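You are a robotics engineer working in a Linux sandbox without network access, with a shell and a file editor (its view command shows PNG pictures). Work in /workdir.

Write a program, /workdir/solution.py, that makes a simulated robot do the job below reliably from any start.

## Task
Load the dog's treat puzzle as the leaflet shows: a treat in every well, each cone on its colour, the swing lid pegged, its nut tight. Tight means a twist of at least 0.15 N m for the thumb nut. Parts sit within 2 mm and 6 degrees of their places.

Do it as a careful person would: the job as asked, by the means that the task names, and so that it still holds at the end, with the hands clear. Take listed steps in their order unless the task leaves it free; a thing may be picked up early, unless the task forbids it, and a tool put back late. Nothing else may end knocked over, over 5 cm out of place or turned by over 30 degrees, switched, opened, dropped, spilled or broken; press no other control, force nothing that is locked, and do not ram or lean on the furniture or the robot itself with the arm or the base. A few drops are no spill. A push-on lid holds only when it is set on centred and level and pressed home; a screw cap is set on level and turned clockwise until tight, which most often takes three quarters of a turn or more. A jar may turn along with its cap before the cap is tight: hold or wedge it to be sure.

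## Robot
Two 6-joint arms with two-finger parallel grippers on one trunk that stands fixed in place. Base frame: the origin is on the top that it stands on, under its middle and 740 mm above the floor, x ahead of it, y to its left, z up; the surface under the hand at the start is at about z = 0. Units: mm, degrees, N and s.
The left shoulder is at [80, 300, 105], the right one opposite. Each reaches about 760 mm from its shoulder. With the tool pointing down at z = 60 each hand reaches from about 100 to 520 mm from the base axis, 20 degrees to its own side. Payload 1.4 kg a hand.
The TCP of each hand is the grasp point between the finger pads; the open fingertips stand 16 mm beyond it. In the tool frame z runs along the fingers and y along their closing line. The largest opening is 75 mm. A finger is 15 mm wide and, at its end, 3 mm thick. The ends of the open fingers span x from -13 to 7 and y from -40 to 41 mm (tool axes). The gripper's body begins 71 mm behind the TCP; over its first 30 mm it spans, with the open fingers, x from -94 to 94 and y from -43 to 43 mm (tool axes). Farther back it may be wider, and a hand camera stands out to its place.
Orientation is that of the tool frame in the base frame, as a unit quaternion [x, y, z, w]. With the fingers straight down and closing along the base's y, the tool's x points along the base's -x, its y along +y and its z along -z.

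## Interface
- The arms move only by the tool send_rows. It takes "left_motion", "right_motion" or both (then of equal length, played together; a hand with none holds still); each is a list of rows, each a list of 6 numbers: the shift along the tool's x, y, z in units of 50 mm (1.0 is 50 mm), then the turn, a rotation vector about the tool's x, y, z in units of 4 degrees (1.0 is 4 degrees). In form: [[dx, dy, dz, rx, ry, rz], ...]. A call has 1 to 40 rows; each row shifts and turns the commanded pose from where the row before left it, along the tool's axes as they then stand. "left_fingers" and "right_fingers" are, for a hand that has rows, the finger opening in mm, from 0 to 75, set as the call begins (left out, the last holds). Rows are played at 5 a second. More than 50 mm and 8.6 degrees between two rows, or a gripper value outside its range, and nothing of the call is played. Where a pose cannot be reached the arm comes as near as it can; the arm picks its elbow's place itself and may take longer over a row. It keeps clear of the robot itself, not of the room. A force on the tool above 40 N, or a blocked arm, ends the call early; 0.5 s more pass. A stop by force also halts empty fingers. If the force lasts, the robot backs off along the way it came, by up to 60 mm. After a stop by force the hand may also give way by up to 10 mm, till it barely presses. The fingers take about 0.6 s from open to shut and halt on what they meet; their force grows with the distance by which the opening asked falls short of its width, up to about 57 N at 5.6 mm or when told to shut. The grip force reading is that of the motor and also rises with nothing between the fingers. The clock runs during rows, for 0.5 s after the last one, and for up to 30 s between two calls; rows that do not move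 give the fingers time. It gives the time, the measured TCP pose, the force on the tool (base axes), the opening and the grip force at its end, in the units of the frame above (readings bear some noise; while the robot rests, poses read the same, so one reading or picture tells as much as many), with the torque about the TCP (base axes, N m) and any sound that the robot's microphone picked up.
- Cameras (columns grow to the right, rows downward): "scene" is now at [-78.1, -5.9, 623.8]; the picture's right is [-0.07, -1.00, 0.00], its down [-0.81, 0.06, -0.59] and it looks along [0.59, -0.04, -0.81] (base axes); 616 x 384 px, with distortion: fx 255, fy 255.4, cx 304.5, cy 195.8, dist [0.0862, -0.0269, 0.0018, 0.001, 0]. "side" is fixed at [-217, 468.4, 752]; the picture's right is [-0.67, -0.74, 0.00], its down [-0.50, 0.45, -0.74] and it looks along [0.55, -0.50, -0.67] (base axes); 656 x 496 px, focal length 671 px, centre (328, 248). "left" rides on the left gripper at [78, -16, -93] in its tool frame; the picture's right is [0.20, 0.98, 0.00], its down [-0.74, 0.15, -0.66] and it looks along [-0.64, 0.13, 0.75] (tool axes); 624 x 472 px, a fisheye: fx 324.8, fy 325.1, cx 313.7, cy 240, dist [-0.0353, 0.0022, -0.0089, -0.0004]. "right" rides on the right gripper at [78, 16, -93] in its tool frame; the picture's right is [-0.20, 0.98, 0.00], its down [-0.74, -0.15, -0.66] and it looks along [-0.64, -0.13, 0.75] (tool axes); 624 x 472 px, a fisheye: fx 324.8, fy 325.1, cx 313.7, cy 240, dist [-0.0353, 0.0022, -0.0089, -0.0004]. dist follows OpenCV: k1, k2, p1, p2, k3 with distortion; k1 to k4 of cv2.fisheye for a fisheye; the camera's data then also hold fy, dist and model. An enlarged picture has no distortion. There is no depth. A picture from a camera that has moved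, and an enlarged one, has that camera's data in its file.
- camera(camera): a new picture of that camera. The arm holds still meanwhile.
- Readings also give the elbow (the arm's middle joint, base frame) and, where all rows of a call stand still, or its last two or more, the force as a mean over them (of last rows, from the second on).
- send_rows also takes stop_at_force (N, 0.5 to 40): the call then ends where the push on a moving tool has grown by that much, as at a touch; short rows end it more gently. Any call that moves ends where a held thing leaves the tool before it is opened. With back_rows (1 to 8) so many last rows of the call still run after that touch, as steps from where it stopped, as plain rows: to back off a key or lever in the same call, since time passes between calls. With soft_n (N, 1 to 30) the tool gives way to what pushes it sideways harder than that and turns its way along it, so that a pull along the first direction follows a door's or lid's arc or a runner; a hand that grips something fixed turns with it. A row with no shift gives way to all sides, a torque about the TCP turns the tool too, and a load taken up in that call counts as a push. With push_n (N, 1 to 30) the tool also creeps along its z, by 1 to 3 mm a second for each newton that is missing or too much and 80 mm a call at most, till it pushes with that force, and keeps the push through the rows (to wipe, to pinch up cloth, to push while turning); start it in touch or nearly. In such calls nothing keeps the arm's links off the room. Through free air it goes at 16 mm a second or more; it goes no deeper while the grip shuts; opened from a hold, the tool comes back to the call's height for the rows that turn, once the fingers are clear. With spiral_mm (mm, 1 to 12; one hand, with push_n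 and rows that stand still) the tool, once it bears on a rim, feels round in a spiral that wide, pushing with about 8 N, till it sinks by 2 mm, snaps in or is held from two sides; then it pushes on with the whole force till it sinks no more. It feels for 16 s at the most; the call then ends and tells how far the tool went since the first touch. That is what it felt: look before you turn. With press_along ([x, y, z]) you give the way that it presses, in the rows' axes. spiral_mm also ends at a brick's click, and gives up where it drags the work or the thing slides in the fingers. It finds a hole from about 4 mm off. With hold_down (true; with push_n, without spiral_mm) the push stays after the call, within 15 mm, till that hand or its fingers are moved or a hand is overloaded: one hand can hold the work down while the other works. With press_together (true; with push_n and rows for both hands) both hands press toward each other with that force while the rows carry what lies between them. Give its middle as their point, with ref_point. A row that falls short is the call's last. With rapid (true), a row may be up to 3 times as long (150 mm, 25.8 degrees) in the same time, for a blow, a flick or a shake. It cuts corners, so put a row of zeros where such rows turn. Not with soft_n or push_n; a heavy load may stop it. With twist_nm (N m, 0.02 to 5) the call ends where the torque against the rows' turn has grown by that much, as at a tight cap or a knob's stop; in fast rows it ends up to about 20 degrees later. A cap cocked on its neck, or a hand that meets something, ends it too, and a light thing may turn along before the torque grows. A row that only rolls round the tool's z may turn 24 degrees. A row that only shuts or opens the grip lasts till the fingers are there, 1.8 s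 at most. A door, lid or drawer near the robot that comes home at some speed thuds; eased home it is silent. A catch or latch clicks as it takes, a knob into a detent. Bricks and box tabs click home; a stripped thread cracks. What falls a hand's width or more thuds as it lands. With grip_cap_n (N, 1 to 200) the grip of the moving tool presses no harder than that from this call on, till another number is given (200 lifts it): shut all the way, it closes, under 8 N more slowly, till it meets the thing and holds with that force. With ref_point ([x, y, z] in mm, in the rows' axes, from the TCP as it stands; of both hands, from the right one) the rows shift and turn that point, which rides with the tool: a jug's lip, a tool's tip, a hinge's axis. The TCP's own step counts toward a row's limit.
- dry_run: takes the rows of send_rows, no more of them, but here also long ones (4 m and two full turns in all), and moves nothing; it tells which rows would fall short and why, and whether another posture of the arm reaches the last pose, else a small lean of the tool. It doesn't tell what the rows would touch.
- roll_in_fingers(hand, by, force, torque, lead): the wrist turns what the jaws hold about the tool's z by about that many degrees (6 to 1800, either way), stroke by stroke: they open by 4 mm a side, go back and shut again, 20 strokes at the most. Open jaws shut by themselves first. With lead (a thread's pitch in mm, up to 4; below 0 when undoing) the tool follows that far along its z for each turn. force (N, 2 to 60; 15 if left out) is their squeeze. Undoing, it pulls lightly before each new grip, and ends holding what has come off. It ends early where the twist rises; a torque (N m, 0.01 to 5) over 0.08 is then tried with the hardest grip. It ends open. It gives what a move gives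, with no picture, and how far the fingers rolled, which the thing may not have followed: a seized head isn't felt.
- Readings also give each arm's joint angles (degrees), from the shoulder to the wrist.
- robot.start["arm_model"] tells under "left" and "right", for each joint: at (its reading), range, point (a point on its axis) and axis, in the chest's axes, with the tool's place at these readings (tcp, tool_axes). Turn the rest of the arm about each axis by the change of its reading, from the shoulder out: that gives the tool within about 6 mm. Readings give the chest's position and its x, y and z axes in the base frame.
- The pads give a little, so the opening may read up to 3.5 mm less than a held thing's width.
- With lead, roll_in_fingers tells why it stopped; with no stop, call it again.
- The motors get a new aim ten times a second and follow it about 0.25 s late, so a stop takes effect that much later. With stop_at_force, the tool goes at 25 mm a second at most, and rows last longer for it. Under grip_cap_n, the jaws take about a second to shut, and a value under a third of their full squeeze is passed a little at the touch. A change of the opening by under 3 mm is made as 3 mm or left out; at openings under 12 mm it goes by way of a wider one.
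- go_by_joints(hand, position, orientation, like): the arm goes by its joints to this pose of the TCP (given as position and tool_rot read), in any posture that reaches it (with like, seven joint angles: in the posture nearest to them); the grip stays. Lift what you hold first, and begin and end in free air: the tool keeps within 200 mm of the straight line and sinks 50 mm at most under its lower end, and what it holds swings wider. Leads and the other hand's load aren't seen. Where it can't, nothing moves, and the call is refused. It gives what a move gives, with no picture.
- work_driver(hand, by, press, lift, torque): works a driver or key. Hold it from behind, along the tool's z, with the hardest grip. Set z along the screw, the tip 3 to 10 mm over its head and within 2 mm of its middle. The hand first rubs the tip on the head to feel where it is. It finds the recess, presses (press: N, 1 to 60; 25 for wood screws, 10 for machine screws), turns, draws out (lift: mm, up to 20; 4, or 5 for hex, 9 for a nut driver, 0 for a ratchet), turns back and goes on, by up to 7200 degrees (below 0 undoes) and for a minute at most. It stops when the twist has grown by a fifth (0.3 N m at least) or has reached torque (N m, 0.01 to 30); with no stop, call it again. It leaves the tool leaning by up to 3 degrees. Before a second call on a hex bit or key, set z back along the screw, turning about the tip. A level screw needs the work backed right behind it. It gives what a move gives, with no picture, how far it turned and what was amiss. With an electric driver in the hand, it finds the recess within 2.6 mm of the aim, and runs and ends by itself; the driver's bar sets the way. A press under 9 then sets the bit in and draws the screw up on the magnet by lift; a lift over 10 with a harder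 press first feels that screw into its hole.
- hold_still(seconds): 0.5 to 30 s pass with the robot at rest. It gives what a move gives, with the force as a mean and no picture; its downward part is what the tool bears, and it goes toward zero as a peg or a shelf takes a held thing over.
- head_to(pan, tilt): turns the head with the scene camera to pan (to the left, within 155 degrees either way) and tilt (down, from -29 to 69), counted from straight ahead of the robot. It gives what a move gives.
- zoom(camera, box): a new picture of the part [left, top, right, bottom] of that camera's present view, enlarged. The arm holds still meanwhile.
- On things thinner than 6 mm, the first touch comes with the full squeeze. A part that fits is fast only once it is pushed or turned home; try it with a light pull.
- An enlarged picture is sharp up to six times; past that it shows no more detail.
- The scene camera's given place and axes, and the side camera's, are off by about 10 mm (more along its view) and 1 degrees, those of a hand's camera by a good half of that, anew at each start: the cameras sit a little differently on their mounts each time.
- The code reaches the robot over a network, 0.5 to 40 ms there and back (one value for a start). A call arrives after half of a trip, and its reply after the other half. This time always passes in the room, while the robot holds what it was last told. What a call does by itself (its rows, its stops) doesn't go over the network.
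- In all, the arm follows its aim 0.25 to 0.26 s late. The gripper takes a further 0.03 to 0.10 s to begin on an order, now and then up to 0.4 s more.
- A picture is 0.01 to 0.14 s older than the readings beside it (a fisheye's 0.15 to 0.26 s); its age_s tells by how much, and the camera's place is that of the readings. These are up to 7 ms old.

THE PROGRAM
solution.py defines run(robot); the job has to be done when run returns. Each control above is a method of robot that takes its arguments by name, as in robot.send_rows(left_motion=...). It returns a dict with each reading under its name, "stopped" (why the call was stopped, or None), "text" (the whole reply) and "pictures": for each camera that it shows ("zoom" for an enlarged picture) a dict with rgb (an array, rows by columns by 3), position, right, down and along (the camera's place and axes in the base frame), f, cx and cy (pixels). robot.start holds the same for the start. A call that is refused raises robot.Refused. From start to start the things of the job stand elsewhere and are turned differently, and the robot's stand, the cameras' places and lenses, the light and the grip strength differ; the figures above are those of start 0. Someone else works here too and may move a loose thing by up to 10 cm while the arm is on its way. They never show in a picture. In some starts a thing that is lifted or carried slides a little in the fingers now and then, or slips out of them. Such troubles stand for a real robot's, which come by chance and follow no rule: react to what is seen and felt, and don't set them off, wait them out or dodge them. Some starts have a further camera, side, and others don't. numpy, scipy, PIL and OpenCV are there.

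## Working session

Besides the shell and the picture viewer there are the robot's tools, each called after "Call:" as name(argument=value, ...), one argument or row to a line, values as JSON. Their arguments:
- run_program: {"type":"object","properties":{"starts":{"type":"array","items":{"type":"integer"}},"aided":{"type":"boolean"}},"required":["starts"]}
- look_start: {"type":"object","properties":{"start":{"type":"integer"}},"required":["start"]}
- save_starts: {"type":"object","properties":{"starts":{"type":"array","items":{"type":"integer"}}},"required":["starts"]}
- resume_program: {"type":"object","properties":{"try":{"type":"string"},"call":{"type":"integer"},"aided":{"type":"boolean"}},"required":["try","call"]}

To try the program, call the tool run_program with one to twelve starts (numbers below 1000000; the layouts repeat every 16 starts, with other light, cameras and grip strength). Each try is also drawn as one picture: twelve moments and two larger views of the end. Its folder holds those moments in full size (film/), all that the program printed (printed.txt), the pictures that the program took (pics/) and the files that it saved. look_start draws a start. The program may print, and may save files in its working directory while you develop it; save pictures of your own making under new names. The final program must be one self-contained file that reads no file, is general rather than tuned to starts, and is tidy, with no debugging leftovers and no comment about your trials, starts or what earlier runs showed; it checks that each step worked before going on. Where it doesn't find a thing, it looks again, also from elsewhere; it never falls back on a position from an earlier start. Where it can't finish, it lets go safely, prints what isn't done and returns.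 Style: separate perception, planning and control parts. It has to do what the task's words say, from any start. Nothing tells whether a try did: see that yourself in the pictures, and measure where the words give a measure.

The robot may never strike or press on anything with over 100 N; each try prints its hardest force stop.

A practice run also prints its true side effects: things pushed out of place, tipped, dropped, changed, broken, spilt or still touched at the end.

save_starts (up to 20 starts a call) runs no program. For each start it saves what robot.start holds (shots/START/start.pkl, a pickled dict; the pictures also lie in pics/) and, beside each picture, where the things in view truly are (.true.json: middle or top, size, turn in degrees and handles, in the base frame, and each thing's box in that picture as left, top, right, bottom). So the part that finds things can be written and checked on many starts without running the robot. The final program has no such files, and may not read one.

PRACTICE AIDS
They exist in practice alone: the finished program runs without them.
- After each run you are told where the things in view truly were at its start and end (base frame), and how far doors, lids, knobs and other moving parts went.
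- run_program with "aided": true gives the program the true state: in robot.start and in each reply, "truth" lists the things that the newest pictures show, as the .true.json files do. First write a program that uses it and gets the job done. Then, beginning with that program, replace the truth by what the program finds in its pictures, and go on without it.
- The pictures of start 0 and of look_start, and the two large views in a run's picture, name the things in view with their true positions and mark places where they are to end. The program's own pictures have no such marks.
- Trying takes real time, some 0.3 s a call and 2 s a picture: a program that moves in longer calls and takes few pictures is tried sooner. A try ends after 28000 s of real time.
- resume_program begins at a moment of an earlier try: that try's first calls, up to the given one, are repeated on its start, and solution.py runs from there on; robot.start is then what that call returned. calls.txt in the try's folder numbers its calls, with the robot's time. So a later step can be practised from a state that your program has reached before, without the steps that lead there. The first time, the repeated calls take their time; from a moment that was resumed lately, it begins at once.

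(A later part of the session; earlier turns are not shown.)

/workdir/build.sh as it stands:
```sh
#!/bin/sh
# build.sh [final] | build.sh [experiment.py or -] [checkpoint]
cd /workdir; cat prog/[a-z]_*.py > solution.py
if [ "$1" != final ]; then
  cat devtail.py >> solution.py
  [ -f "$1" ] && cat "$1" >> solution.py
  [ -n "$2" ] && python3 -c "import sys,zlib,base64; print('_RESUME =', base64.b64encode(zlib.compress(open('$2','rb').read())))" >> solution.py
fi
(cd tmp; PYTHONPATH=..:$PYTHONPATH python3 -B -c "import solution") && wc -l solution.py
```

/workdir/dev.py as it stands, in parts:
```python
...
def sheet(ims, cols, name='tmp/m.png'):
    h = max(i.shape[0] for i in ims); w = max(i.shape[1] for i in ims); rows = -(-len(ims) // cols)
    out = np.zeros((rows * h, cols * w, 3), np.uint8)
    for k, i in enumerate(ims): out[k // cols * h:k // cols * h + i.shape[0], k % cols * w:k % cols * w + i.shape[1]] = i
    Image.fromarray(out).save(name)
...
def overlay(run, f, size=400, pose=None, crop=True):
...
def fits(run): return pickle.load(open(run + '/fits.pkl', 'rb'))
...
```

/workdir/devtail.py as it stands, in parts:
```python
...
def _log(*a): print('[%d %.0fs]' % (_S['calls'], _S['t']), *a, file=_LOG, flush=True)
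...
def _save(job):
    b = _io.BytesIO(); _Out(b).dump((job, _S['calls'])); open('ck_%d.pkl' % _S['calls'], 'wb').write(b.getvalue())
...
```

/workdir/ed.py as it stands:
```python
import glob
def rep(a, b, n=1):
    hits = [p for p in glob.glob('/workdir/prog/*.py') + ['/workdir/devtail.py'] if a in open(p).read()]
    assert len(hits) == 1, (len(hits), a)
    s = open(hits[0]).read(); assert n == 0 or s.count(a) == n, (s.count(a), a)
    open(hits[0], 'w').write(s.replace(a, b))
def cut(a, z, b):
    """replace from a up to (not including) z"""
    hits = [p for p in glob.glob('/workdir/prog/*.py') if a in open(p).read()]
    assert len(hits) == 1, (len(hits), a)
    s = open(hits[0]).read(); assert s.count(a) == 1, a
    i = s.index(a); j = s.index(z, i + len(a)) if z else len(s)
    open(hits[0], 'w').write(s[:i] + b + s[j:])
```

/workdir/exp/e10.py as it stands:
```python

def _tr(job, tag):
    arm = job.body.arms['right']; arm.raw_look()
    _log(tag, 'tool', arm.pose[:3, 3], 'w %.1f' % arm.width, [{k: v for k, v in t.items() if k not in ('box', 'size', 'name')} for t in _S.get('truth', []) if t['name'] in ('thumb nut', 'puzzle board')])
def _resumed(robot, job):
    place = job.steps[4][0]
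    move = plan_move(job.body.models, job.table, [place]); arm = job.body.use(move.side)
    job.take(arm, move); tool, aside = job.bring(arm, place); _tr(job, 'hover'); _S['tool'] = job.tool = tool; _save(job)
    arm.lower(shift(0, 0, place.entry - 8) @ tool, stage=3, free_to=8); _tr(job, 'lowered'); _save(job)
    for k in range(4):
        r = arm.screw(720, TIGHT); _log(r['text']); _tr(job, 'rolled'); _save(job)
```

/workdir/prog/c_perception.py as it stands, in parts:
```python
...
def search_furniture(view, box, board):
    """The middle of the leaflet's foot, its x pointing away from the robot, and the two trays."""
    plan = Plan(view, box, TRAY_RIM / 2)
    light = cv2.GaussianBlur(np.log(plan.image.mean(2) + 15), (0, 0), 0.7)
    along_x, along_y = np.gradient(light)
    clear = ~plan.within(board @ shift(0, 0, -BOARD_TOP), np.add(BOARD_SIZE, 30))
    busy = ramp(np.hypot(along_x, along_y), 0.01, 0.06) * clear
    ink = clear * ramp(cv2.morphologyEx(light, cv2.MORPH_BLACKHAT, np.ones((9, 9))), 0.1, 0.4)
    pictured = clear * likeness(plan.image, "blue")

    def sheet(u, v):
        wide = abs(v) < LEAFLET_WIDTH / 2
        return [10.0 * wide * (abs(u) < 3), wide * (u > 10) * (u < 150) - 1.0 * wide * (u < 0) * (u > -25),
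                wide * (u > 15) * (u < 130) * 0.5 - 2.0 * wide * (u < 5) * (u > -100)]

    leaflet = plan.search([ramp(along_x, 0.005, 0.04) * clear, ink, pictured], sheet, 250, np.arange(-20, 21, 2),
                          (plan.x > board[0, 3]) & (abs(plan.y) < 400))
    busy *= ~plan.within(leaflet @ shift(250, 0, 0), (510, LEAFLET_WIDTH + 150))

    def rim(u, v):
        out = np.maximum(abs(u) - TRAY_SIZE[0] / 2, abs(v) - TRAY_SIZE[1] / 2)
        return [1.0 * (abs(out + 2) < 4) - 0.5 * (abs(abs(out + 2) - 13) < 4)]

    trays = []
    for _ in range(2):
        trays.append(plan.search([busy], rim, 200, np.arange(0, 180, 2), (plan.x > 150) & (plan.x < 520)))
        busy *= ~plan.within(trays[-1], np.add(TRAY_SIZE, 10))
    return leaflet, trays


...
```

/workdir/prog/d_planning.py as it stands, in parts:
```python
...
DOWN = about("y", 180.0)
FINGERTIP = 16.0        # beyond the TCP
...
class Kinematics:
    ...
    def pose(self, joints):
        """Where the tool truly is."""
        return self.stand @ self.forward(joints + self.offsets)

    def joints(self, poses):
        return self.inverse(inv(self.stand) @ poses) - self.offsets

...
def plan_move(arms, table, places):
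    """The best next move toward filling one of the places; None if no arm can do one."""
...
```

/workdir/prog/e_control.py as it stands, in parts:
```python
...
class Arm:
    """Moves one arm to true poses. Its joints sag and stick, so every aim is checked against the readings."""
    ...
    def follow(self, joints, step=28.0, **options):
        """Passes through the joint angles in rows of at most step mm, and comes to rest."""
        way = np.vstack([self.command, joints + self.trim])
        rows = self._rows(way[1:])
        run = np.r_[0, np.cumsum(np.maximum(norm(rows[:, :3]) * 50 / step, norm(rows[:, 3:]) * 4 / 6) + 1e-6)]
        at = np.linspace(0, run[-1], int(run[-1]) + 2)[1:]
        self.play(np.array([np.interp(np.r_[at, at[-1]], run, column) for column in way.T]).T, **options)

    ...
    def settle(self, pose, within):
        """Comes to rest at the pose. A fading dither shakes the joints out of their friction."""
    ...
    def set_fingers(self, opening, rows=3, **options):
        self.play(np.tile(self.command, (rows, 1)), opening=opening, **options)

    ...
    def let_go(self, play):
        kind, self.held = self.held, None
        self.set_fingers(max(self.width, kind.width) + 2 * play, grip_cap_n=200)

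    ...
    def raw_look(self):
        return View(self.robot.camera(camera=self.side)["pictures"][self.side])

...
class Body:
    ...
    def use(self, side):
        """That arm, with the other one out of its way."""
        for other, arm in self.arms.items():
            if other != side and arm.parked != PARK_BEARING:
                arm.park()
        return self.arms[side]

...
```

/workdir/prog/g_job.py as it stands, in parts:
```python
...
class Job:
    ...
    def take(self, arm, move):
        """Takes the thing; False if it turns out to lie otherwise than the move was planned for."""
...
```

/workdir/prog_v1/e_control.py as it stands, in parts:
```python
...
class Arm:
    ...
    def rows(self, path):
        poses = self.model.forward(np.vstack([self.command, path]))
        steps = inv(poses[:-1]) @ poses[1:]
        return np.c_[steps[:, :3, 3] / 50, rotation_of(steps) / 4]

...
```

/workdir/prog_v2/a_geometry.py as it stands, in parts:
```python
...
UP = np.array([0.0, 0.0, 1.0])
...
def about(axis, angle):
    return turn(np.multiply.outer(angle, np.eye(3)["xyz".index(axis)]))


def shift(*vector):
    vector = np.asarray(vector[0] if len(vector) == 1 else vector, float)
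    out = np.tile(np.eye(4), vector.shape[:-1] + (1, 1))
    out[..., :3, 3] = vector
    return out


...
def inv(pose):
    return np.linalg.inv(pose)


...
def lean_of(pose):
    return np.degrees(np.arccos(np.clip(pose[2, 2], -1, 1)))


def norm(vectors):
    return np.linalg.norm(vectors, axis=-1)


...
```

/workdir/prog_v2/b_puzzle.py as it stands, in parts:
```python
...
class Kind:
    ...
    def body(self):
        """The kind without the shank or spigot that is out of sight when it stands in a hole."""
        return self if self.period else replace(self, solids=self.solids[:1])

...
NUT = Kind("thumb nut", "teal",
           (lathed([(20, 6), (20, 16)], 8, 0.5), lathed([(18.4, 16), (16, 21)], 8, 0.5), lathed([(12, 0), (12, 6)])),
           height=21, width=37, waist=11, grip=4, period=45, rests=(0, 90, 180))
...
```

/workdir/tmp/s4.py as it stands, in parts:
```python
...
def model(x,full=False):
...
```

```bash
cd /workdir && cut -c1-170 runs/019_start5/trace.txt | head; PYTHONPATH=.:$PYTHONPATH python3 - <<'EOF'
exec(open('dev.py').read())
run='runs/019_start5'; F=fits(run)
for f in F: print(f['call'],f['kind'],'%.2f'%f['share'],f['edges'],lean_of(f['guess']).round(),f['pose'][:3,3],f['spread'][3])
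G=sorted(F,key=lambda f:-f['share'])
sheet([overlay(run,f,500) for f in (G[0],G[1],G[-1])],3)
EOF
```

```text
[400 0s] plan_move ==== right thumb nut from [ 280.7 -247.9   22.5] to (0.0, 36.0) cost 21.6
[403 592s] locate_resting thumb nut q=0.98/126/1 [-0.5 -0.7 -0.4 -0.   0.  -3.6] at [ 274.5 -245.9    3.6] lean 0
[405 595s] Traceback (most recent call last):
  File "solution.py", line 1793, in run
    try: _resumed(robot, _restore(robot, _zl.decompress(_b64.b64decode(_RESUME)))) if _RESUME else _run(robot)
         ~~~~~~~~^^^^^^^^^^^^^^^^^^^^^^^^^^^^^^^^^^^^^^^^^^^^^^^^^^^^^^^^^^^^^^^^^
  File "solution.py", line 1803, in _resumed
    job.take(arm, move); tool, aside = job.bring(arm, place); _tr(job, 'hover'); _S['tool'] = job.tool = tool; _save(job)
                                       ~~~~~~~~~^^^^^^^^^^^^
  File "solution.py", line 1569, in bring
403 thumb nut 0.98 126.0 0.0 [ 274.47 -245.87    3.58] 0.2Traceback (most recent call last):
  File "<stdin>", line 5, in <module>
IndexError: list index out of range
```

View /workdir/tmp/m.png

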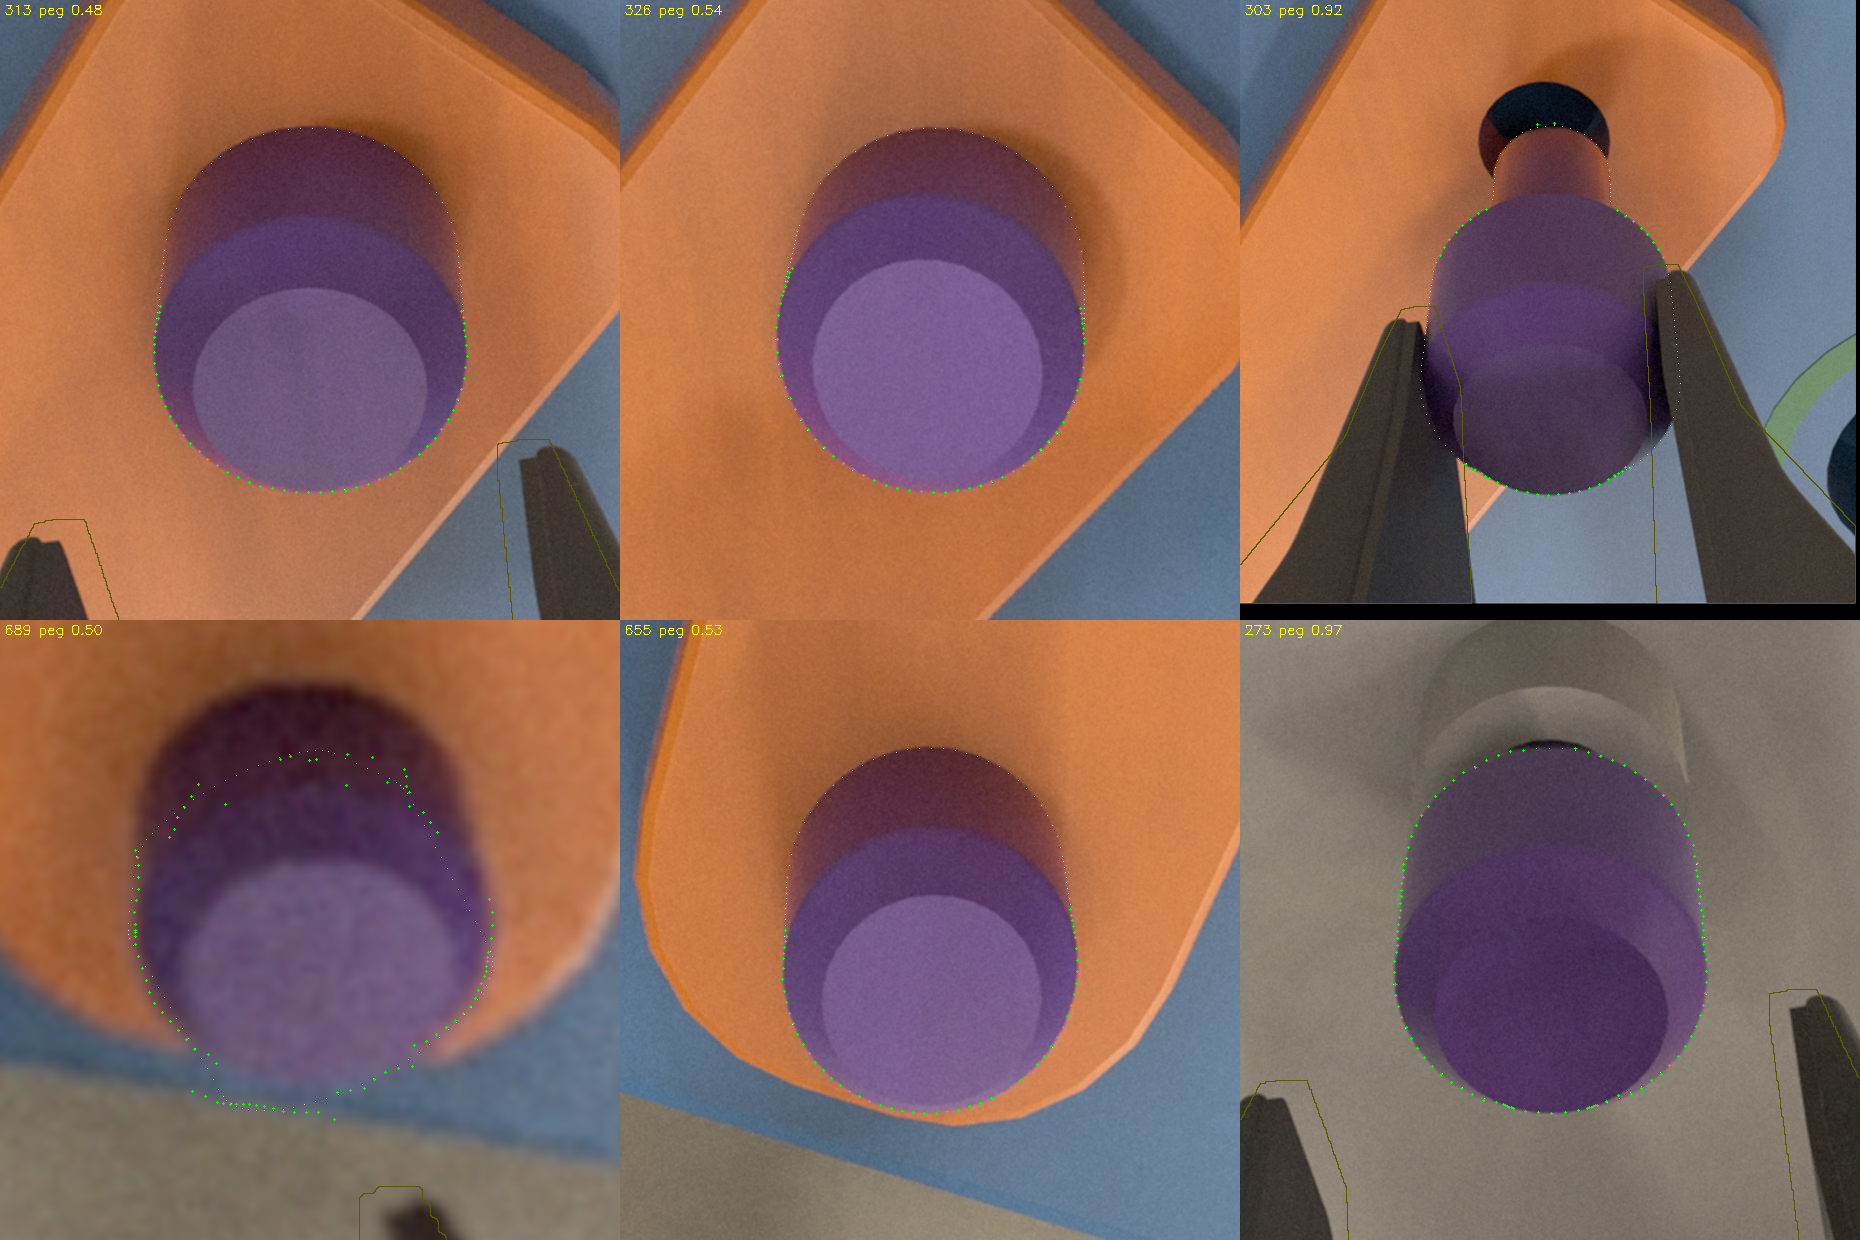

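```bash
cd /workdir && python3 - <<'EOF'
s=open('exp/e10.py').read()
s=s.replace("""    move = plan_move(job.body.models, job.table, [place]); arm = job.body.use(move.side)
    job.take(arm, move); tool""","""    while True:
        move = plan_move(job.body.models, job.table, [place]); arm = job.body.use(move.side)
        if job.take(arm, move): break
    tool""")
open('exp/e10.py','w').write(s)
EOF
./build.sh exp/e10.py runs/018_start5/ck_400.pkl
```

```text
1809 solution.py
```

Call:
resume_program(
  try="runs/018_start5",
  call=400,
  aided=true,
)

```text
start 5: the program ran to its end; ended at 832 s after 45 calls; force stops 1, the hardest at 40 N; side effects: puzzle knob is still touched; picture: runs/020_start5/film.png
truly, at the start (base frame, mm): puzzle board middle [281.0, -54.0, 33.0], turned -175.0 degrees; round dog treat middle [417.0, 345.0, 12.0], turned 96.0 degrees; round dog treat middle [202.0, 86.0, 8.0], turned -40.0 degrees; round dog treat middle [107.0, 99.0, 8.0], turned -34.0 degrees; round dog treat middle [315.0, 133.0, 12.0], turned 162.0 degrees; round dog treat middle [348.0, 213.0, 12.0], turned 70.0 degrees; red hiding cone middle [363.0, 332.0, 24.0], turned -10.0 degrees; yellow hiding cone middle [441.0, 255.0, 24.0], turned 44.0 degrees; green hiding cone middle [392.0, 126.0, 24.0], turned -63.0 degrees; swing lid middle [402.0, -351.0, 10.0], turned -93.0 degrees; spacer ring middle [336.0, -268.0, 9.0], turned -93.0 degrees; locking peg middle [296.0, -366.0, 25.0], turned -93.0 degrees; locking peg middle [293.0, -428.0, 25.0], turned -93.0 degrees; thumb nut middle [279.0, -244.0, 15.0], turned 163.0 degrees; treat puzzle parts tray middle [350.0, 235.0, 6.0], turned -90.0 degrees; treat puzzle parts tray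 middle [342.0, -348.0, 9.0], turned -93.0 degrees
truly, at the end (base frame, mm): puzzle board middle [281.0, -54.0, 33.0], turned -175.0 degrees; round dog treat middle [201.0, -19.0, 17.0], turned -57.0 degrees; round dog treat middle [276.0, -13.0, 17.0], turned -16.0 degrees; round dog treat middle [352.0, -7.0, 17.0], turned -22.0 degrees; red hiding cone middle [363.0, 332.0, 24.0], turned -10.0 degrees; yellow hiding cone middle [441.0, 255.0, 24.0], turned 44.0 degrees; green hiding cone middle [392.0, 126.0, 24.0], turned -63.0 degrees; swing lid middle [284.0, -89.0, 38.0], turned 5.0 degrees; spacer ring middle [284.0, -90.0, 48.0], turned -59.0 degrees; locking peg middle [195.0, -98.0, 40.0], turned -73.0 degrees; locking peg middle [374.0, -82.0, 40.0], turned -6.0 degrees; thumb nut middle [284.0, -90.0, 72.0], turned 43.0 degrees; teal t-shirt middle [184.0, 546.0, 46.0], its own corners (two of the hem, then the upper outer ends) [[141.0, 448.0, 2.0], [160.0, 480.0, 1.0], [224.0, 450.0, 30.0], [209.0, 450.0, 4.0]], the middle of its top edge [205.0, 605.0, 79.0], 13% lying open; treat puzzle parts tray middle [342.0, -348.0, 9.0], turned -93.0 degrees; treat puzzle leaflet middle [605.0, -56.0, 133.0], turned -91.0 degrees; treat puzzle parts tray middle [350.0, 235.0, 6.0], turned -90.0 degrees
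```

```bash
cd /workdir && cut -c1-420 runs/020_start5/trace.txt | grep -vE "^(left|chest|head|right_elbow)"; ls runs/020_start5/ck*
```

```text
[400 0s] plan_move ==== right thumb nut from [ 280.7 -247.9   22.5] to (0.0, 36.0) cost 21.6
[403 592s] locate_resting thumb nut q=0.95/122/1 [-1.  -0.6 -0.3 -0.  -0.  -4.2] at [ 274.4 -246.     3.7] lean 0
[403 592s] plan_move ==== right thumb nut from [ 274.4 -246.     3.7] to (0.0, 36.0) cost 1.4
[406 597s] locate_resting thumb nut q=0.97/127/1 [-0.2 -1.3 -0.   0.   0.   3. ] at [ 274.5 -245.2    4. ] lean 0
[410 603s] settle [-1.6  0.5  0.2 -0.4  0.7  0.3] trim [-0.1  0.5 -0.1  0.   0.2 -0.5]
[411 603s] locate_resting thumb nut q=0.97/103/1 [ 0.5 -0.1  0.1  0.   0.   0.6] at [ 275.  -245.4    4.1] lean 0
[414 607s] lower left 0.1 [0.3 0.2]
[415 609s] grip width 38.9 hold [-0.2  0.  20.1] tilt 0 q [ 25.  -2. 130.  54.  91. -71.]
[420 614s] locate_held thumb nut q=0.89/79/7 [ 1.8  0.3 -0.3 -0.  -0.1 -0.2]
[421 614s] locate_board q=0.88/480/1 [-0.7  1.1  0.2 -0.   0.   0.2]
[425 623s] settle [-0.8 -0.   0.  -0.1  0.2  0.1] trim [ 0.   0.4  0.   0.  -0.1 -0.2]
[426 623s] locate_held thumb nut q=0.84/75/7 [ 0.1  0.  -0.  -0.1 -0.  -0.1]
[427 623s] locate_board q=0.81/435/1 [ 1.3 -0.8  0.4  0.   0.  -0.2]
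[428 627s] settle [ 0.5  0.6 -0.3 -0.  -0.   0.1] trim [ 0.1  0.6 -0.1  0.  -0.  -0.2]
[429 627s] locate_held thumb nut q=0.82/74/7 [ 0.  -0.2 -0.   0.   0.  -0. ]
[430 627s] locate_board q=0.79/426/1 [-0.6  0.7  0.5  0.   0.1  0.2]
[431 627s] hover tool [281.8 -89.   90.1] w 38.9 [{'centre': [281.0, -54.0, 33.0], 'yaw': -175.0, 'tilt': 0, 'foot_top_z': [0.0, 65.0]}, {'centre': [284.0, -90.0, 80.0], 'yaw': 117.0, 'tilt': 0, 'foot_top_z': [70.0, 91.0]}]
[436 632s] lower left 4.9 [0.2 0.4]
[437 632s] lowered tool [281.2 -89.4  82.1] w 38.5 [{'centre': [281.0, -54.0, 33.0], 'yaw': -175.0, 'tilt': 0, 'foot_top_z': [0.0, 65.0]}, {'centre': [284.0, -89.0, 72.0], 'yaw': 117.0, 'tilt': 0, 'foot_top_z': [62.0, 83.0]}]
[438 698s] roll_in_fingers | fingers rolled: 113.0 strokes: 5
[438 698s] time_s: 698.5
right_position: [286.6, -96.5, 73.6]
right_tool_rot: [0.659, 0.752, -0.016, 0.006]
right_ft_force: [0.1, -0.1, -0.3]
right_mean force: [-0.25, 0.5, 0.25]
right_moment: [-0.01, -0.02, 0.01]
right_gripper_width: 74.9
right_grasp_force: 0.2
right_joint angles: [35.2, 4.8, 0.0, 111.1, 65.7, 91.1, 117.7]
fingers rolled: 113.0
strokes: 5
[439 698s] rolled tool [281.8 -95.7  72.1] w 74.9 [{'centre': [281.0, -54.0, 33.0], 'yaw': -175.0, 'tilt': 0, 'foot_top_z': [0.0, 65.0]}, {'centre': [284.0, -89.0, 72.0], 'yaw': 8.0, 'tilt': 0, 'foot_top_z': [62.0, 83.0]}]
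[440 762s] roll_in_fingers | fingers rolled: 3.0 strokes: 3
[440 762s] time_s: 762.5
right_position: [286.8, -101.8, 64.4]
right_tool_rot: [0.666, 0.746, -0.021, 0.005]
right_ft_force: [-0.4, 0.4, 0.6]
right_mean force: [0.26, 0.78, -0.11]
right_moment: [-0.03, 0.0, 0.01]
right_gripper_width: 74.5
right_grasp_force: 0.1
right_joint angles: [34.3, 5.1, 0.0, 112.9, 64.2, 91.1, 117.8]
fingers rolled: 3.0
strokes: 3
[441 762s] rolled tool [ 282.1 -101.1   62.9] w 74.5 [{'centre': [281.0, -54.0, 33.0], 'yaw': -175.0, 'tilt': 0, 'foot_top_z': [0.0, 65.0]}, {'centre': [284.0, -89.0, 72.0], 'yaw': 8.0, 'tilt': 0, 'foot_top_z': [62.0, 83.0]}]
[442 828s] roll_in_fingers | stops so far: 1, the hardest at 40 N stopped: the force on the tool passed its limit at 40 N (the readings are from after the stop); the commanded pose is now the measured one fingers rolled: 3.0 strokes: 3
[442 828s] time_s: 828.2
right_position: [279.7, -106.8, 61.1]
right_tool_rot: [0.667, 0.744, -0.028, -0.008]
right_ft_force: [0.3, -0.2, 1.3]
right_mean force: [-1.54, -0.39, 3.07]
right_moment: [-0.05, 0.05, 0.05]
right_gripper_width: 74.9
right_grasp_force: 0.0
right_joint angles: [33.6, 4.4, 0.0, 114.5, 64.4, 89.9, 117.3]
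stops so far: 1, the hardest at 40 N
stopped: the force on the tool passed its limit at 40 N (the readings are from after the stop); the commanded pose is now the measured one
fingers rolled: 3.0
strokes: 3
[443 828s] rolled tool [ 275.1 -106.1   59.6] w 74.9 [{'centre': [281.0, -54.0, 33.0], 'yaw': -175.0, 'tilt': 0, 'foot_top_z': [0.0, 65.0]}, {'centre': [284.0, -90.0, 72.0], 'yaw': 11.0, 'tilt': 0, 'foot_top_z': [62.0, 83.0]}]
[444 832s] roll_in_fingers | stops so far: 1, the hardest at 40 N fingers rolled: 0.0 strokes: 0 stopped: the grip shut on nothing
[444 832s] time_s: 832.2
right_position: [286.2, -118.1, 59.3]
right_tool_rot: [0.677, 0.734, -0.04, 0.017]
right_ft_force: [-1.3, -4.0, -1.8]
right_moment: [0.15, -0.03, 0.04]
right_gripper_width: 5.8
right_grasp_force: 0.2
right_joint angles: [32.9, 4.5, 0.0, 114.4, 65.0, 93.0, 118.4]
stops so far: 1, the hardest at 40 N
fingers rolled: 0.0
strokes: 0
stopped: the grip shut on nothing
[445 832s] rolled tool [ 281.6 -117.5   57.6] w 5.8 [{'centre': [281.0, -54.0, 33.0], 'yaw': -175.0, 'tilt': 0, 'foot_top_z': [0.0, 65.0]}, {'centre': [284.0, -90.0, 72.0], 'yaw': 43.0, 'tilt': 0, 'foot_top_z': [62.0, 83.0]}]
runs/020_start5/ck_431.pkl
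runs/020_start5/ck_437.pkl
runs/020_start5/ck_439.pkl
runs/020_start5/ck_441.pkl
runs/020_start5/ck_443.pkl
runs/020_start5/ck_445.pkl
```

```bash
cd /workdir && cat > exp/e11.py <<'EOF'

_sd = Arm._send
def _send2(s, *a, **k):
    s.reply = r = _sd(s, *a, **k); return r
Arm._send = _send2
def _tr(job, tag):
    arm = job.body.arms['right']; arm.raw_look(); r = arm.reply
    _log(tag, 'tool', arm.pose[:3, 3], 'w %.1f' % arm.width, 'lag', arm.command - arm.trim - arm.joints, 'F', r['right_ft_force'], 'M', r['right_moment'], [(t['centre'], t['yaw'], t['tilt']) for t in _S.get('truth', []) if t['name'] in ('thumb nut', 'puzzle board')])
def _resumed(robot, job):
    place = job.steps[4][0]; arm = job.body.arms['right']
    arm.set_fingers(0, grip_cap_n=25); _tr(job, 'start')
    grasp = shift(0, 0, 4) @ DOWN @ shift(0, 0, -FINGERTIP)
    z = 30.0; axis = place.pose(job.table.board, 0)
    for k in range(14):
        first = arm.model.pose(arm.command - arm.trim)
        room = 115 - arm.joints[5]
        ang = np.linspace(0, room, 20)[1:]
        c = shift(*first[:2, 3], 0)
        path = arm.model.joints(c @ about('z', -ang) @ shift(np.outer(-ang / 360 * 1.5, UP)) @ inv(c) @ first)
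        try: arm.follow(path, twist_nm=0.25)
        except Setback: _tr(job, 'STOP'); _save(job); 
        else: _tr(job, 'turned %.0f' % room)
        if arm.reply['stopped']: break
        z -= room / 360 * 1.5
        arm.held = NUT; arm.let_go(5)
        nut = [t for t in _S['truth'] if t['name'] == 'thumb nut'][0]
        z = nut['foot_top_z'][0] - 32
        back = axis @ shift(0, 0, z) @ about('z', np.arange(0, 360, 5)) @ grasp
        back = back[abs(arm.model.joints(back)[:, 5] + 112).argmin()]
        arm.follow(arm.model.joints(back)[None]); arm.settle(back, 1.0)
        arm.set_fingers(0, rows=6, grip_cap_n=25); _tr(job, '   gripped')
EOF
./build.sh exp/e11.py runs/020_start5/ck_437.pkl
```

```text
1827 solution.py
```

Call:
resume_program(
  try="runs/020_start5",
  call=437,
  aided=true,
)

```text
start 5: the program ran to its end; ended at 640 s after 6 calls; force stops 0; side effects: none; picture: runs/021_start5/film.png
truly, at the start (base frame, mm): puzzle board middle [281.0, -54.0, 33.0], turned -175.0 degrees; round dog treat middle [417.0, 345.0, 12.0], turned 96.0 degrees; round dog treat middle [202.0, 86.0, 8.0], turned -40.0 degrees; round dog treat middle [107.0, 99.0, 8.0], turned -34.0 degrees; round dog treat middle [315.0, 133.0, 12.0], turned 162.0 degrees; round dog treat middle [348.0, 213.0, 12.0], turned 70.0 degrees; red hiding cone middle [363.0, 332.0, 24.0], turned -10.0 degrees; yellow hiding cone middle [441.0, 255.0, 24.0], turned 44.0 degrees; green hiding cone middle [392.0, 126.0, 24.0], turned -63.0 degrees; swing lid middle [402.0, -351.0, 10.0], turned -93.0 degrees; spacer ring middle [336.0, -268.0, 9.0], turned -93.0 degrees; locking peg middle [296.0, -366.0, 25.0], turned -93.0 degrees; locking peg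 middle [293.0, -428.0, 25.0], turned -93.0 degrees; thumb nut middle [279.0, -244.0, 15.0], turned 163.0 degrees; treat puzzle parts tray middle [350.0, 235.0, 6.0], turned -90.0 degrees; treat puzzle parts tray middle [342.0, -348.0, 9.0], turned -93.0 degrees
truly, at the end (base frame, mm): puzzle board middle [281.0, -53.0, 33.0], turned -175.0 degrees; round dog treat middle [201.0, -19.0, 17.0], turned -57.0 degrees; round dog treat middle [276.0, -13.0, 17.0], turned -16.0 degrees; round dog treat middle [353.0, -7.0, 17.0], turned -22.0 degrees; red hiding cone middle [363.0, 332.0, 24.0], turned -10.0 degrees; yellow hiding cone middle [441.0, 255.0, 24.0], turned 44.0 degrees; green hiding cone middle [392.0, 126.0, 24.0], turned -63.0 degrees; swing lid middle [284.0, -89.0, 38.0], turned 5.0 degrees; spacer ring middle [284.0, -89.0, 48.0], turned -57.0 degrees; locking peg middle [194.0, -97.0, 40.0], turned -26.0 degrees; locking peg middle [373.0, -82.0, 40.0], turned 7.0 degrees; thumb nut middle [284.0, -89.0, 72.0], turned -3.0 degrees; teal t-shirt middle [184.0, 546.0, 46.0], its own corners (two of the hem, then the upper outer ends) [[141.0, 448.0, 2.0], [160.0, 480.0, 1.0], [224.0, 450.0, 30.0], [209.0, 450.0, 4.0]], the middle of its top edge [205.0, 605.0, 79.0], 13% lying open; treat puzzle parts tray middle [342.0, -348.0, 9.0], turned -93.0 degrees; treat puzzle leaflet middle [605.0, -56.0, 133.0], turned -91.0 degrees; treat puzzle parts tray middle [350.0, 235.0, 6.0], turned -90.0 degrees
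tolist()}, **options)
  File "solution.py", line 1724, in call
    r = getattr(s._r, k)(**kw); _S['calls'] += 1; _S['t'] = r.get('time_s', _S['t'])
           ~~~~~~~~~~~~^^
Refused: row 1 steps farther than a row can; nothing moved
```

```bash
cd /workdir && cut -c1-330 runs/021_start5/trace.txt | grep -vE "settle"; ls runs/021_start5/ck*
```

```text
[439 633s] start tool [281.1 -89.4  82. ] w 38.5 lag [ 0.1  0.4  1.  -1.3 -0.2 -0.1] F [1.8, 0.0, 3.7] M [0.1, 0.13, -0.02] [([281.0, -54.0, 33.0], -175.0, 0), ([284.0, -89.0, 72.0], 117.0, 0)]
[440 638s] send_rows | right joints allow a turn about the tool's z of: [10.0, -230.0]
[441 638s] turned 121 tool [280.9 -90.6  81.1] w 38.5 lag [ 0.2  0.8  0.5 -1.  -0.3  0.3] F [1.5, -0.2, 5.1] M [-0.15, 0.16, 0.02] [([281.0, -53.0, 33.0], -175.0, 0), ([284.0, -89.0, 72.0], -3.0, 0)]
[442 640s] Traceback (most recent call last):
  File "solution.py", line 1793, in run
    try: _resumed(robot, _restore(robot, _zl.decompress(_b64.b64decode(_RESUME)))) if _RESUME else _run(robot)
         ~~~~~~~~^^^^^^^^^^^^^^^^^^^^^^^^^^^^^^^^^^^^^^^^^^^^^^^^^^^^^^^^^^^^^^^^^
  File "solution.py", line 1825, in _resumed
    ~~~~~~~~~~^^^^^^^^^^^^^^^^^^^^^^^^^^^^^^
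  File "solution.py", line 1180, in follow
    self.play(np.array([np.interp(np.r_[at, at[-1]], run, column) for column in way.T]).T, **options)
    ~~~~~~~~~^^^^^^^^^^^^^^^^^^^^^^^^^^^^^^^^^^^^^^^^^^^^^^^^^^^^^^^^^^^^^^^^^^^^^^^^^^^^^^^^^^^^^^^^
  File "solution.py", line 1168, in play
    reply = self._send(self._rows(part), **options)
  File "solution.py", line 1799, in _send2
    s.reply = r = _sd(s, *a, **k); return r
                  ~~~^^^^^^^^^^^^
  File "solution.py", line 1159, in _send
    reply = self.robot.send_rows(**{self.side + "_motion": rows.tolist()}, **options)
  File "solution.py", line 1724, in call
    r = getattr(s._r, k)(**kw); _S['calls'] += 1; _S['t'] = r.get('time_s', _S['t'])
           ~~~~~~~~~~~~^^
Refused: row 1 steps farther than a row can; nothing moved
ls: cannot access 'runs/021_start5/ck*': No such file or directory
```

```bash
cd /workdir && PYTHONPATH=.:$PYTHONPATH python3 - <<'EOF'
from ed import *
rep('''        run = np.r_[0, np.cumsum(np.maximum(norm(rows[:, :3]) * 50 / step, norm(rows[:, 3:]) * 4 / 6) + 1e-6)]
''','''        lengths = [norm(rows[:, :3]) * 50 / step, norm(rows[:, 3:]) * 4 / 6, abs(np.diff(way, axis=0)).max(1) / 7]
        run = np.r_[0, np.cumsum(np.max(lengths, 0) + 1e-6)]
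''')
EOF
./build.sh exp/e11.py runs/020_start5/ck_437.pkl
```

```text
1828 solution.py
```

Call:
resume_program(
  try="runs/020_start5",
  call=437,
  aided=true,
)

```text
start 5: the program ran to its end; ended at 975 s after 113 calls; force stops 0; side effects: puzzle knob is still touched; picture: runs/022_start5/film.png
truly, at the start (base frame, mm): puzzle board middle [281.0, -54.0, 33.0], turned -175.0 degrees; round dog treat middle [417.0, 345.0, 12.0], turned 96.0 degrees; round dog treat middle [202.0, 86.0, 8.0], turned -40.0 degrees; round dog treat middle [107.0, 99.0, 8.0], turned -34.0 degrees; round dog treat middle [315.0, 133.0, 12.0], turned 162.0 degrees; round dog treat middle [348.0, 213.0, 12.0], turned 70.0 degrees; red hiding cone middle [363.0, 332.0, 24.0], turned -10.0 degrees; yellow hiding cone middle [441.0, 255.0, 24.0], turned 44.0 degrees; green hiding cone middle [392.0, 126.0, 24.0], turned -63.0 degrees; swing lid middle [402.0, -351.0, 10.0], turned -93.0 degrees; spacer ring middle [336.0, -268.0, 9.0], turned -93.0 degrees; locking peg middle [296.0, -366.0, 25.0], turned -93.0 degrees; locking peg middle [293.0, -428.0, 25.0], turned -93.0 degrees; thumb nut middle [279.0, -244.0, 15.0], turned 163.0 degrees; treat puzzle parts tray middle [350.0, 235.0, 6.0], turned -90.0 degrees; treat puzzle parts tray middle [342.0, -348.0, 9.0], turned -93.0 degrees
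truly, at the end (base frame, mm): puzzle board middle [279.0, -53.0, 33.0], turned -176.0 degrees; round dog treat middle [199.0, -17.0, 17.0], turned -57.0 degrees; round dog treat middle [275.0, -12.0, 17.0], turned -16.0 degrees; round dog treat middle [351.0, -7.0, 17.0], turned -23.0 degrees; red hiding cone middle [363.0, 332.0, 24.0], turned -10.0 degrees; yellow hiding cone middle [441.0, 255.0, 24.0], turned 44.0 degrees; green hiding cone middle [392.0, 126.0, 24.0], turned -63.0 degrees; swing lid middle [282.0, -88.0, 38.0], turned 4.0 degrees; spacer ring middle [282.0, -89.0, 48.0], turned -58.0 degrees; locking peg middle [192.0, -95.0, 40.0], turned -26.0 degrees; locking peg middle [371.0, -81.0, 40.0], turned 7.0 degrees; thumb nut middle [282.0, -89.0, 72.0], turned -37.0 degrees; teal t-shirt middle [184.0, 546.0, 46.0], its own corners (two of the hem, then the upper outer ends) [[141.0, 448.0, 2.0], [160.0, 480.0, 1.0], [224.0, 450.0, 30.0], [209.0, 450.0, 4.0]], the middle of its top edge [205.0, 605.0, 79.0], 13% lying open; treat puzzle parts tray middle [342.0, -348.0, 9.0], turned -93.0 degrees; treat puzzle leaflet middle [605.0, -56.0, 133.0], turned -91.0 degrees; treat puzzle parts tray middle [350.0, 235.0, 6.0], turned -90.0 degrees
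```

```bash
cd /workdir && cut -c1-330 runs/022_start5/trace.txt | grep -vE "settle|allow"; ls runs/022_start5/ck*
```

```text
[439 633s] start tool [281.  -89.3  82. ] w 38.5 lag [ 0.1  0.5  0.9 -1.2 -0.3 -0.2] F [1.4, 0.1, 4.4] M [0.07, 0.12, -0.02] [([281.0, -54.0, 33.0], -175.0, 0), ([284.0, -89.0, 72.0], 117.0, 0)]
[441 638s] turned 121 tool [280.8 -90.5  81.1] w 38.5 lag [ 0.1  0.7  0.7 -1.1 -0.5  0.6] F [2.5, -1.1, 4.1] M [-0.18, 0.2, 0.09] [([281.0, -53.0, 33.0], -175.0, 0), ([284.0, -89.0, 72.0], -3.0, 0)]
[446 653s]    gripped tool [280.2 -90.1  80.1] w 38.9 lag [-0.1 -0.  -0.   0.1 -0.1 -0.2] F [-0.4, -0.3, -0.7] M [0.0, -0.02, 0.04] [([280.0, -53.0, 33.0], -175.0, 0), ([284.0, -89.0, 73.0], -147.0, 0)]
[448 661s] turned 225 tool [280.9 -90.6  79.3] w 38.5 lag [-0.  -0.3  0.4 -0.4 -0.3  0.1] F [1.2, 0.6, 0.2] M [-0.09, 0.11, 0.03] [([280.0, -53.0, 33.0], -175.0, 0), ([284.0, -89.0, 72.0], -12.0, 0)]
[454 678s]    gripped tool [280.5 -90.3  81.9] w 38.9 lag [ 0.   0.  -0.   0.1  0.1  0. ] F [-0.3, 0.4, 0.2] M [0.01, 0.04, 0.02] [([280.0, -53.0, 33.0], -175.0, 0), ([283.0, -89.0, 73.0], -145.0, 0)]
[456 686s] turned 225 tool [280.  -89.7  80.6] w 38.9 lag [-0.3 -0.3  0.3 -0.1 -0.3  0.4] F [1.3, 1.0, 1.1] M [-0.01, -0.22, 0.1] [([280.0, -53.0, 33.0], -175.0, 0), ([283.0, -89.0, 72.0], -10.0, 0)]
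[464 708s]    gripped tool [279.6 -90.   81.8] w 38.5 lag [-0.1  0.   0.  -0.1 -0.  -0. ] F [0.1, 0.1, 0.5] M [-0.06, 0.08, -0.02] [([280.0, -53.0, 33.0], -175.0, 0), ([283.0, -89.0, 72.0], -179.0, 0)]
[466 716s] turned 225 tool [280.3 -91.2  80.4] w 38.5 lag [ 0.1  0.1 -0.1  0.1 -0.2  0.4] F [-0.9, -0.6, -0.2] M [0.02, -0.03, 0.01] [([280.0, -53.0, 33.0], -175.0, 0), ([283.0, -89.0, 72.0], -45.0, 0)]
[472 733s]    gripped tool [280.8 -90.5  82.3] w 38.9 lag [ 0.1  0.1  0.1 -0.   0.1  0.1] F [0.7, 1.2, 0.1] M [-0.22, 0.08, -0.04] [([280.0, -53.0, 33.0], -175.0, 0), ([283.0, -89.0, 72.0], 138.0, 0)]
[474 742s] turned 225 tool [279.4 -89.2  80.9] w 38.5 lag [-0.1  0.  -0.   0.1  0.3  0.5] F [3.6, 4.8, 2.1] M [-0.29, 0.29, 0.12] [([280.0, -53.0, 33.0], -175.0, 0), ([283.0, -89.0, 71.0], -85.0, 0)]
[480 756s]    gripped tool [281.  -90.3  80.9] w 38.9 lag [ 0. -0.  0.  0. -0.  0.] F [0.5, 0.1, 1.3] M [-0.03, -0.01, 0.03] [([280.0, -53.0, 33.0], -175.0, 0), ([282.0, -89.0, 72.0], 126.0, 0)]
[482 765s] turned 225 tool [279.6 -89.3  79.8] w 38.9 lag [ 0.1 -0.2  0.1 -0.   0.7  0.8] F [3.2, 1.5, 2.0] M [-0.16, 0.19, 0.03] [([280.0, -53.0, 33.0], -175.0, 0), ([282.0, -89.0, 71.0], -98.0, 0)]
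[489 785s]    gripped tool [280.  -90.1  80.8] w 38.2 lag [-0.1 -0.1  0.1 -0.1  0.1 -0. ] F [-0.6, 0.6, 0.2] M [-0.24, 0.05, -0.06] [([279.0, -53.0, 33.0], -175.0, 0), ([282.0, -89.0, 72.0], 113.0, 0)]
[491 793s] turned 225 tool [279.5 -90.4  79.5] w 38.2 lag [ 0.  -0.1  0.  -0.1  0.3  0.3] F [0.6, 1.0, 0.0] M [-0.17, 0.24, 0.03] [([279.0, -53.0, 33.0], -175.0, 0), ([282.0, -89.0, 71.0], -111.0, 0)]
[499 815s]    gripped tool [280.4 -90.4  80.3] w 38.5 lag [ 0. -0. -0. -0. -0.  0.] F [0.5, -0.1, -0.3] M [0.04, -0.05, 0.02] [([279.0, -53.0, 33.0], -176.0, 0), ([282.0, -88.0, 72.0], 90.0, 0)]
[501 823s] turned 225 tool [279.1 -89.1  79.3] w 38.5 lag [-0.1 -0.1 -0.  -0.   0.4  0.4] F [1.6, 1.1, 1.0] M [0.07, -0.16, 0.03] [([279.0, -53.0, 33.0], -176.0, 0), ([282.0, -88.0, 71.0], -136.0, 0)]
[506 837s]    gripped tool [279.8 -90.   80.8] w 38.9 lag [-0.   0.1 -0.2  0.2  0.1 -0.2] F [0.2, 0.5, 0.9] M [0.04, -0.04, -0.01] [([279.0, -53.0, 33.0], -176.0, 0), ([282.0, -88.0, 72.0], 78.0, 0)]
[508 845s] turned 225 tool [279.  -89.9  79.6] w 38.5 lag [ 0.  -0.1 -0.1  0.   0.3  0.7] F [-1.5, 0.8, -0.3] M [0.06, -0.22, 0.0] [([279.0, -53.0, 33.0], -176.0, 0), ([282.0, -88.0, 71.0], -145.0, 0)]
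[515 865s]    gripped tool [281.  -90.7  81.7] w 38.2 lag [ 0.2 -0.   0.1  0.   0.  -0. ] F [0.6, 0.1, 0.9] M [-0.32, 0.07, -0.05] [([279.0, -53.0, 33.0], -176.0, 0), ([282.0, -88.0, 72.0], 53.0, 0)]
[517 874s] turned 225 tool [278.7 -88.8  80.2] w 38.2 lag [-0.1 -0.2  0.1 -0.   0.6  0.5] F [0.1, 2.0, 0.7] M [-0.08, 0.03, -0.01] [([279.0, -53.0, 33.0], -176.0, 0), ([282.0, -88.0, 71.0], -171.0, 0)]
[522 887s]    gripped tool [280.1 -90.   81.5] w 38.2 lag [-0.  -0.   0.1 -0.  -0.1 -0.1] F [0.5, -1.1, -0.6] M [0.02, 0.02, 0.02] [([279.0, -53.0, 33.0], -176.0, 0), ([282.0, -88.0, 72.0], 25.0, 0)]
[524 896s] turned 225 tool [278.9 -89.1  80.2] w 38.2 lag [ 0.1 -0.1  0.   0.1  0.6  1.1] F [0.2, 0.6, -0.3] M [0.11, -0.28, 0.02] [([279.0, -53.0, 33.0], -176.0, 0), ([282.0, -88.0, 71.0], 162.0, 0)]
[529 909s]    gripped tool [280.7 -90.3  79.7] w 38.2 lag [ 0.   0.   0.  -0.1 -0.   0. ] F [-0.5, -0.2, -1.1] M [0.09, -0.05, 0.03] [([279.0, -53.0, 33.0], -176.0, 0), ([282.0, -88.0, 72.0], -5.0, 0)]
[531 918s] turned 225 tool [278.9 -88.6  78.5] w 38.2 lag [-0.  -0.2  0.1 -0.2  0.7  0.2] F [-0.2, 1.6, 0.5] M [-0.06, -0.11, -0.04] [([279.0, -53.0, 33.0], -176.0, 0), ([282.0, -88.0, 71.0], 130.0, 0)]
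[536 931s]    gripped tool [280.1 -89.9  80. ] w 38.2 lag [-0.  -0.  -0.  -0.  -0.  -0.2] F [0.5, -0.3, 0.3] M [0.13, -0.1, 0.02] [([279.0, -53.0, 33.0], -176.0, 0), ([282.0, -88.0, 72.0], -6.0, 0)]
[538 940s] turned 225 tool [278.7 -89.1  78.8] w 38.2 lag [-0.1 -0.1 -0.1 -0.1  0.3  0.6] F [0.8, 0.7, 0.4] M [-0.02, -0.1, 0.04] [([279.0, -53.0, 33.0], -176.0, 0), ([282.0, -88.0, 71.0], 130.0, 0)]
[543 953s]    gripped tool [280.  -90.6  81.6] w 38.2 lag [ 0.1  0.  -0.  -0.  -0.  -0. ] F [-0.7, -0.3, -0.8] M [-0.02, 0.0, 0.02] [([279.0, -53.0, 33.0], -176.0, 0), ([282.0, -89.0, 72.0], -36.0, 0)]
[545 962s] turned 225 tool [278.5 -89.6  80.3] w 38.2 lag [-0.  -0.  -0.1 -0.1  0.3  0.3] F [1.7, 2.0, 0.4] M [-0.22, 0.24, -0.01] [([279.0, -53.0, 33.0], -176.0, 0), ([282.0, -89.0, 71.0], 100.0, 0)]
[550 975s]    gripped tool [279.5 -90.1  79.3] w 38.2 lag [-0.  -0.1  0.1 -0.2 -0.1 -0. ] F [0.0, -1.3, -0.4] M [-0.21, 0.03, -0.03] [([279.0, -53.0, 33.0], -176.0, 0), ([282.0, -89.0, 72.0], -37.0, 0)]ls: cannot access 'runs/022_start5/ck*': No such file or directory
```

```bash
cd /workdir && python3 - <<'EOF'
s=open('exp/e11.py').read()
s=s.replace("range(14)","range(2)").replace("arm.held = NUT; arm.let_go(5)","arm.held = NUT; arm.let_go(5); _tr(job, ' let go'); arm.set_fingers(arm.width, rows=8); _tr(job, ' waited')")
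s=s.replace("arm.follow(arm.model.joints(back)[None]); arm.settle(back, 1.0)","""q0, q1 = arm.command - arm.trim, arm.model.joints(back)
        for u in (.1, .3, .6, 1): arm.follow((q0 + u * (q1 - q0))[None]); _tr(job, ' back %.0f' % arm.joints[5])
        arm.settle(back, 1.0); _tr(job, ' settled')""")
open('exp/e12.py','w').write(s)
EOF
./build.sh exp/e12.py runs/020_start5/ck_437.pkl
```

```text
1830 solution.py
```

Call:
resume_program(
  try="runs/020_start5",
  call=437,
  aided=true,
)

```text
start 5: the program ran to its end; ended at 687 s after 38 calls; force stops 0; side effects: puzzle knob is still touched; picture: runs/023_start5/film.png
truly, at the start (base frame, mm): puzzle board middle [281.0, -54.0, 33.0], turned -175.0 degrees; round dog treat middle [417.0, 345.0, 12.0], turned 96.0 degrees; round dog treat middle [202.0, 86.0, 8.0], turned -40.0 degrees; round dog treat middle [107.0, 99.0, 8.0], turned -34.0 degrees; round dog treat middle [315.0, 133.0, 12.0], turned 162.0 degrees; round dog treat middle [348.0, 213.0, 12.0], turned 70.0 degrees; red hiding cone middle [363.0, 332.0, 24.0], turned -10.0 degrees; yellow hiding cone middle [441.0, 255.0, 24.0], turned 44.0 degrees; green hiding cone middle [392.0, 126.0, 24.0], turned -63.0 degrees; swing lid middle [402.0, -351.0, 10.0], turned -93.0 degrees; spacer ring middle [336.0, -268.0, 9.0], turned -93.0 degrees; locking peg middle [296.0, -366.0, 25.0], turned -93.0 degrees; locking peg middle [293.0, -428.0, 25.0], turned -93.0 degrees; thumb nut middle [279.0, -244.0, 15.0], turned 163.0 degrees; treat puzzle parts tray middle [350.0, 235.0, 6.0], turned -90.0 degrees; treat puzzle parts tray middle [342.0, -348.0, 9.0], turned -93.0 degrees
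truly, at the end (base frame, mm): puzzle board middle [280.0, -53.0, 33.0], turned -175.0 degrees; round dog treat middle [200.0, -18.0, 17.0], turned -57.0 degrees; round dog treat middle [275.0, -12.0, 17.0], turned -16.0 degrees; round dog treat middle [352.0, -6.0, 17.0], turned -22.0 degrees; red hiding cone middle [363.0, 332.0, 24.0], turned -10.0 degrees; yellow hiding cone middle [441.0, 255.0, 24.0], turned 44.0 degrees; green hiding cone middle [392.0, 126.0, 24.0], turned -63.0 degrees; swing lid middle [283.0, -88.0, 38.0], turned 5.0 degrees; spacer ring middle [283.0, -89.0, 48.0], turned -57.0 degrees; locking peg middle [194.0, -96.0, 40.0], turned -26.0 degrees; locking peg middle [372.0, -81.0, 40.0], turned 7.0 degrees; thumb nut middle [283.0, -89.0, 73.0], turned -127.0 degrees; teal t-shirt middle [184.0, 546.0, 46.0], its own corners (two of the hem, then the upper outer ends) [[141.0, 448.0, 2.0], [160.0, 480.0, 1.0], [224.0, 450.0, 30.0], [209.0, 450.0, 4.0]], the middle of its top edge [205.0, 605.0, 79.0], 13% lying open; treat puzzle parts tray middle [342.0, -348.0, 9.0], turned -93.0 degrees; treat puzzle leaflet middle [605.0, -56.0, 133.0], turned -91.0 degrees; treat puzzle parts tray middle [350.0, 235.0, 6.0], turned -90.0 degrees
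```

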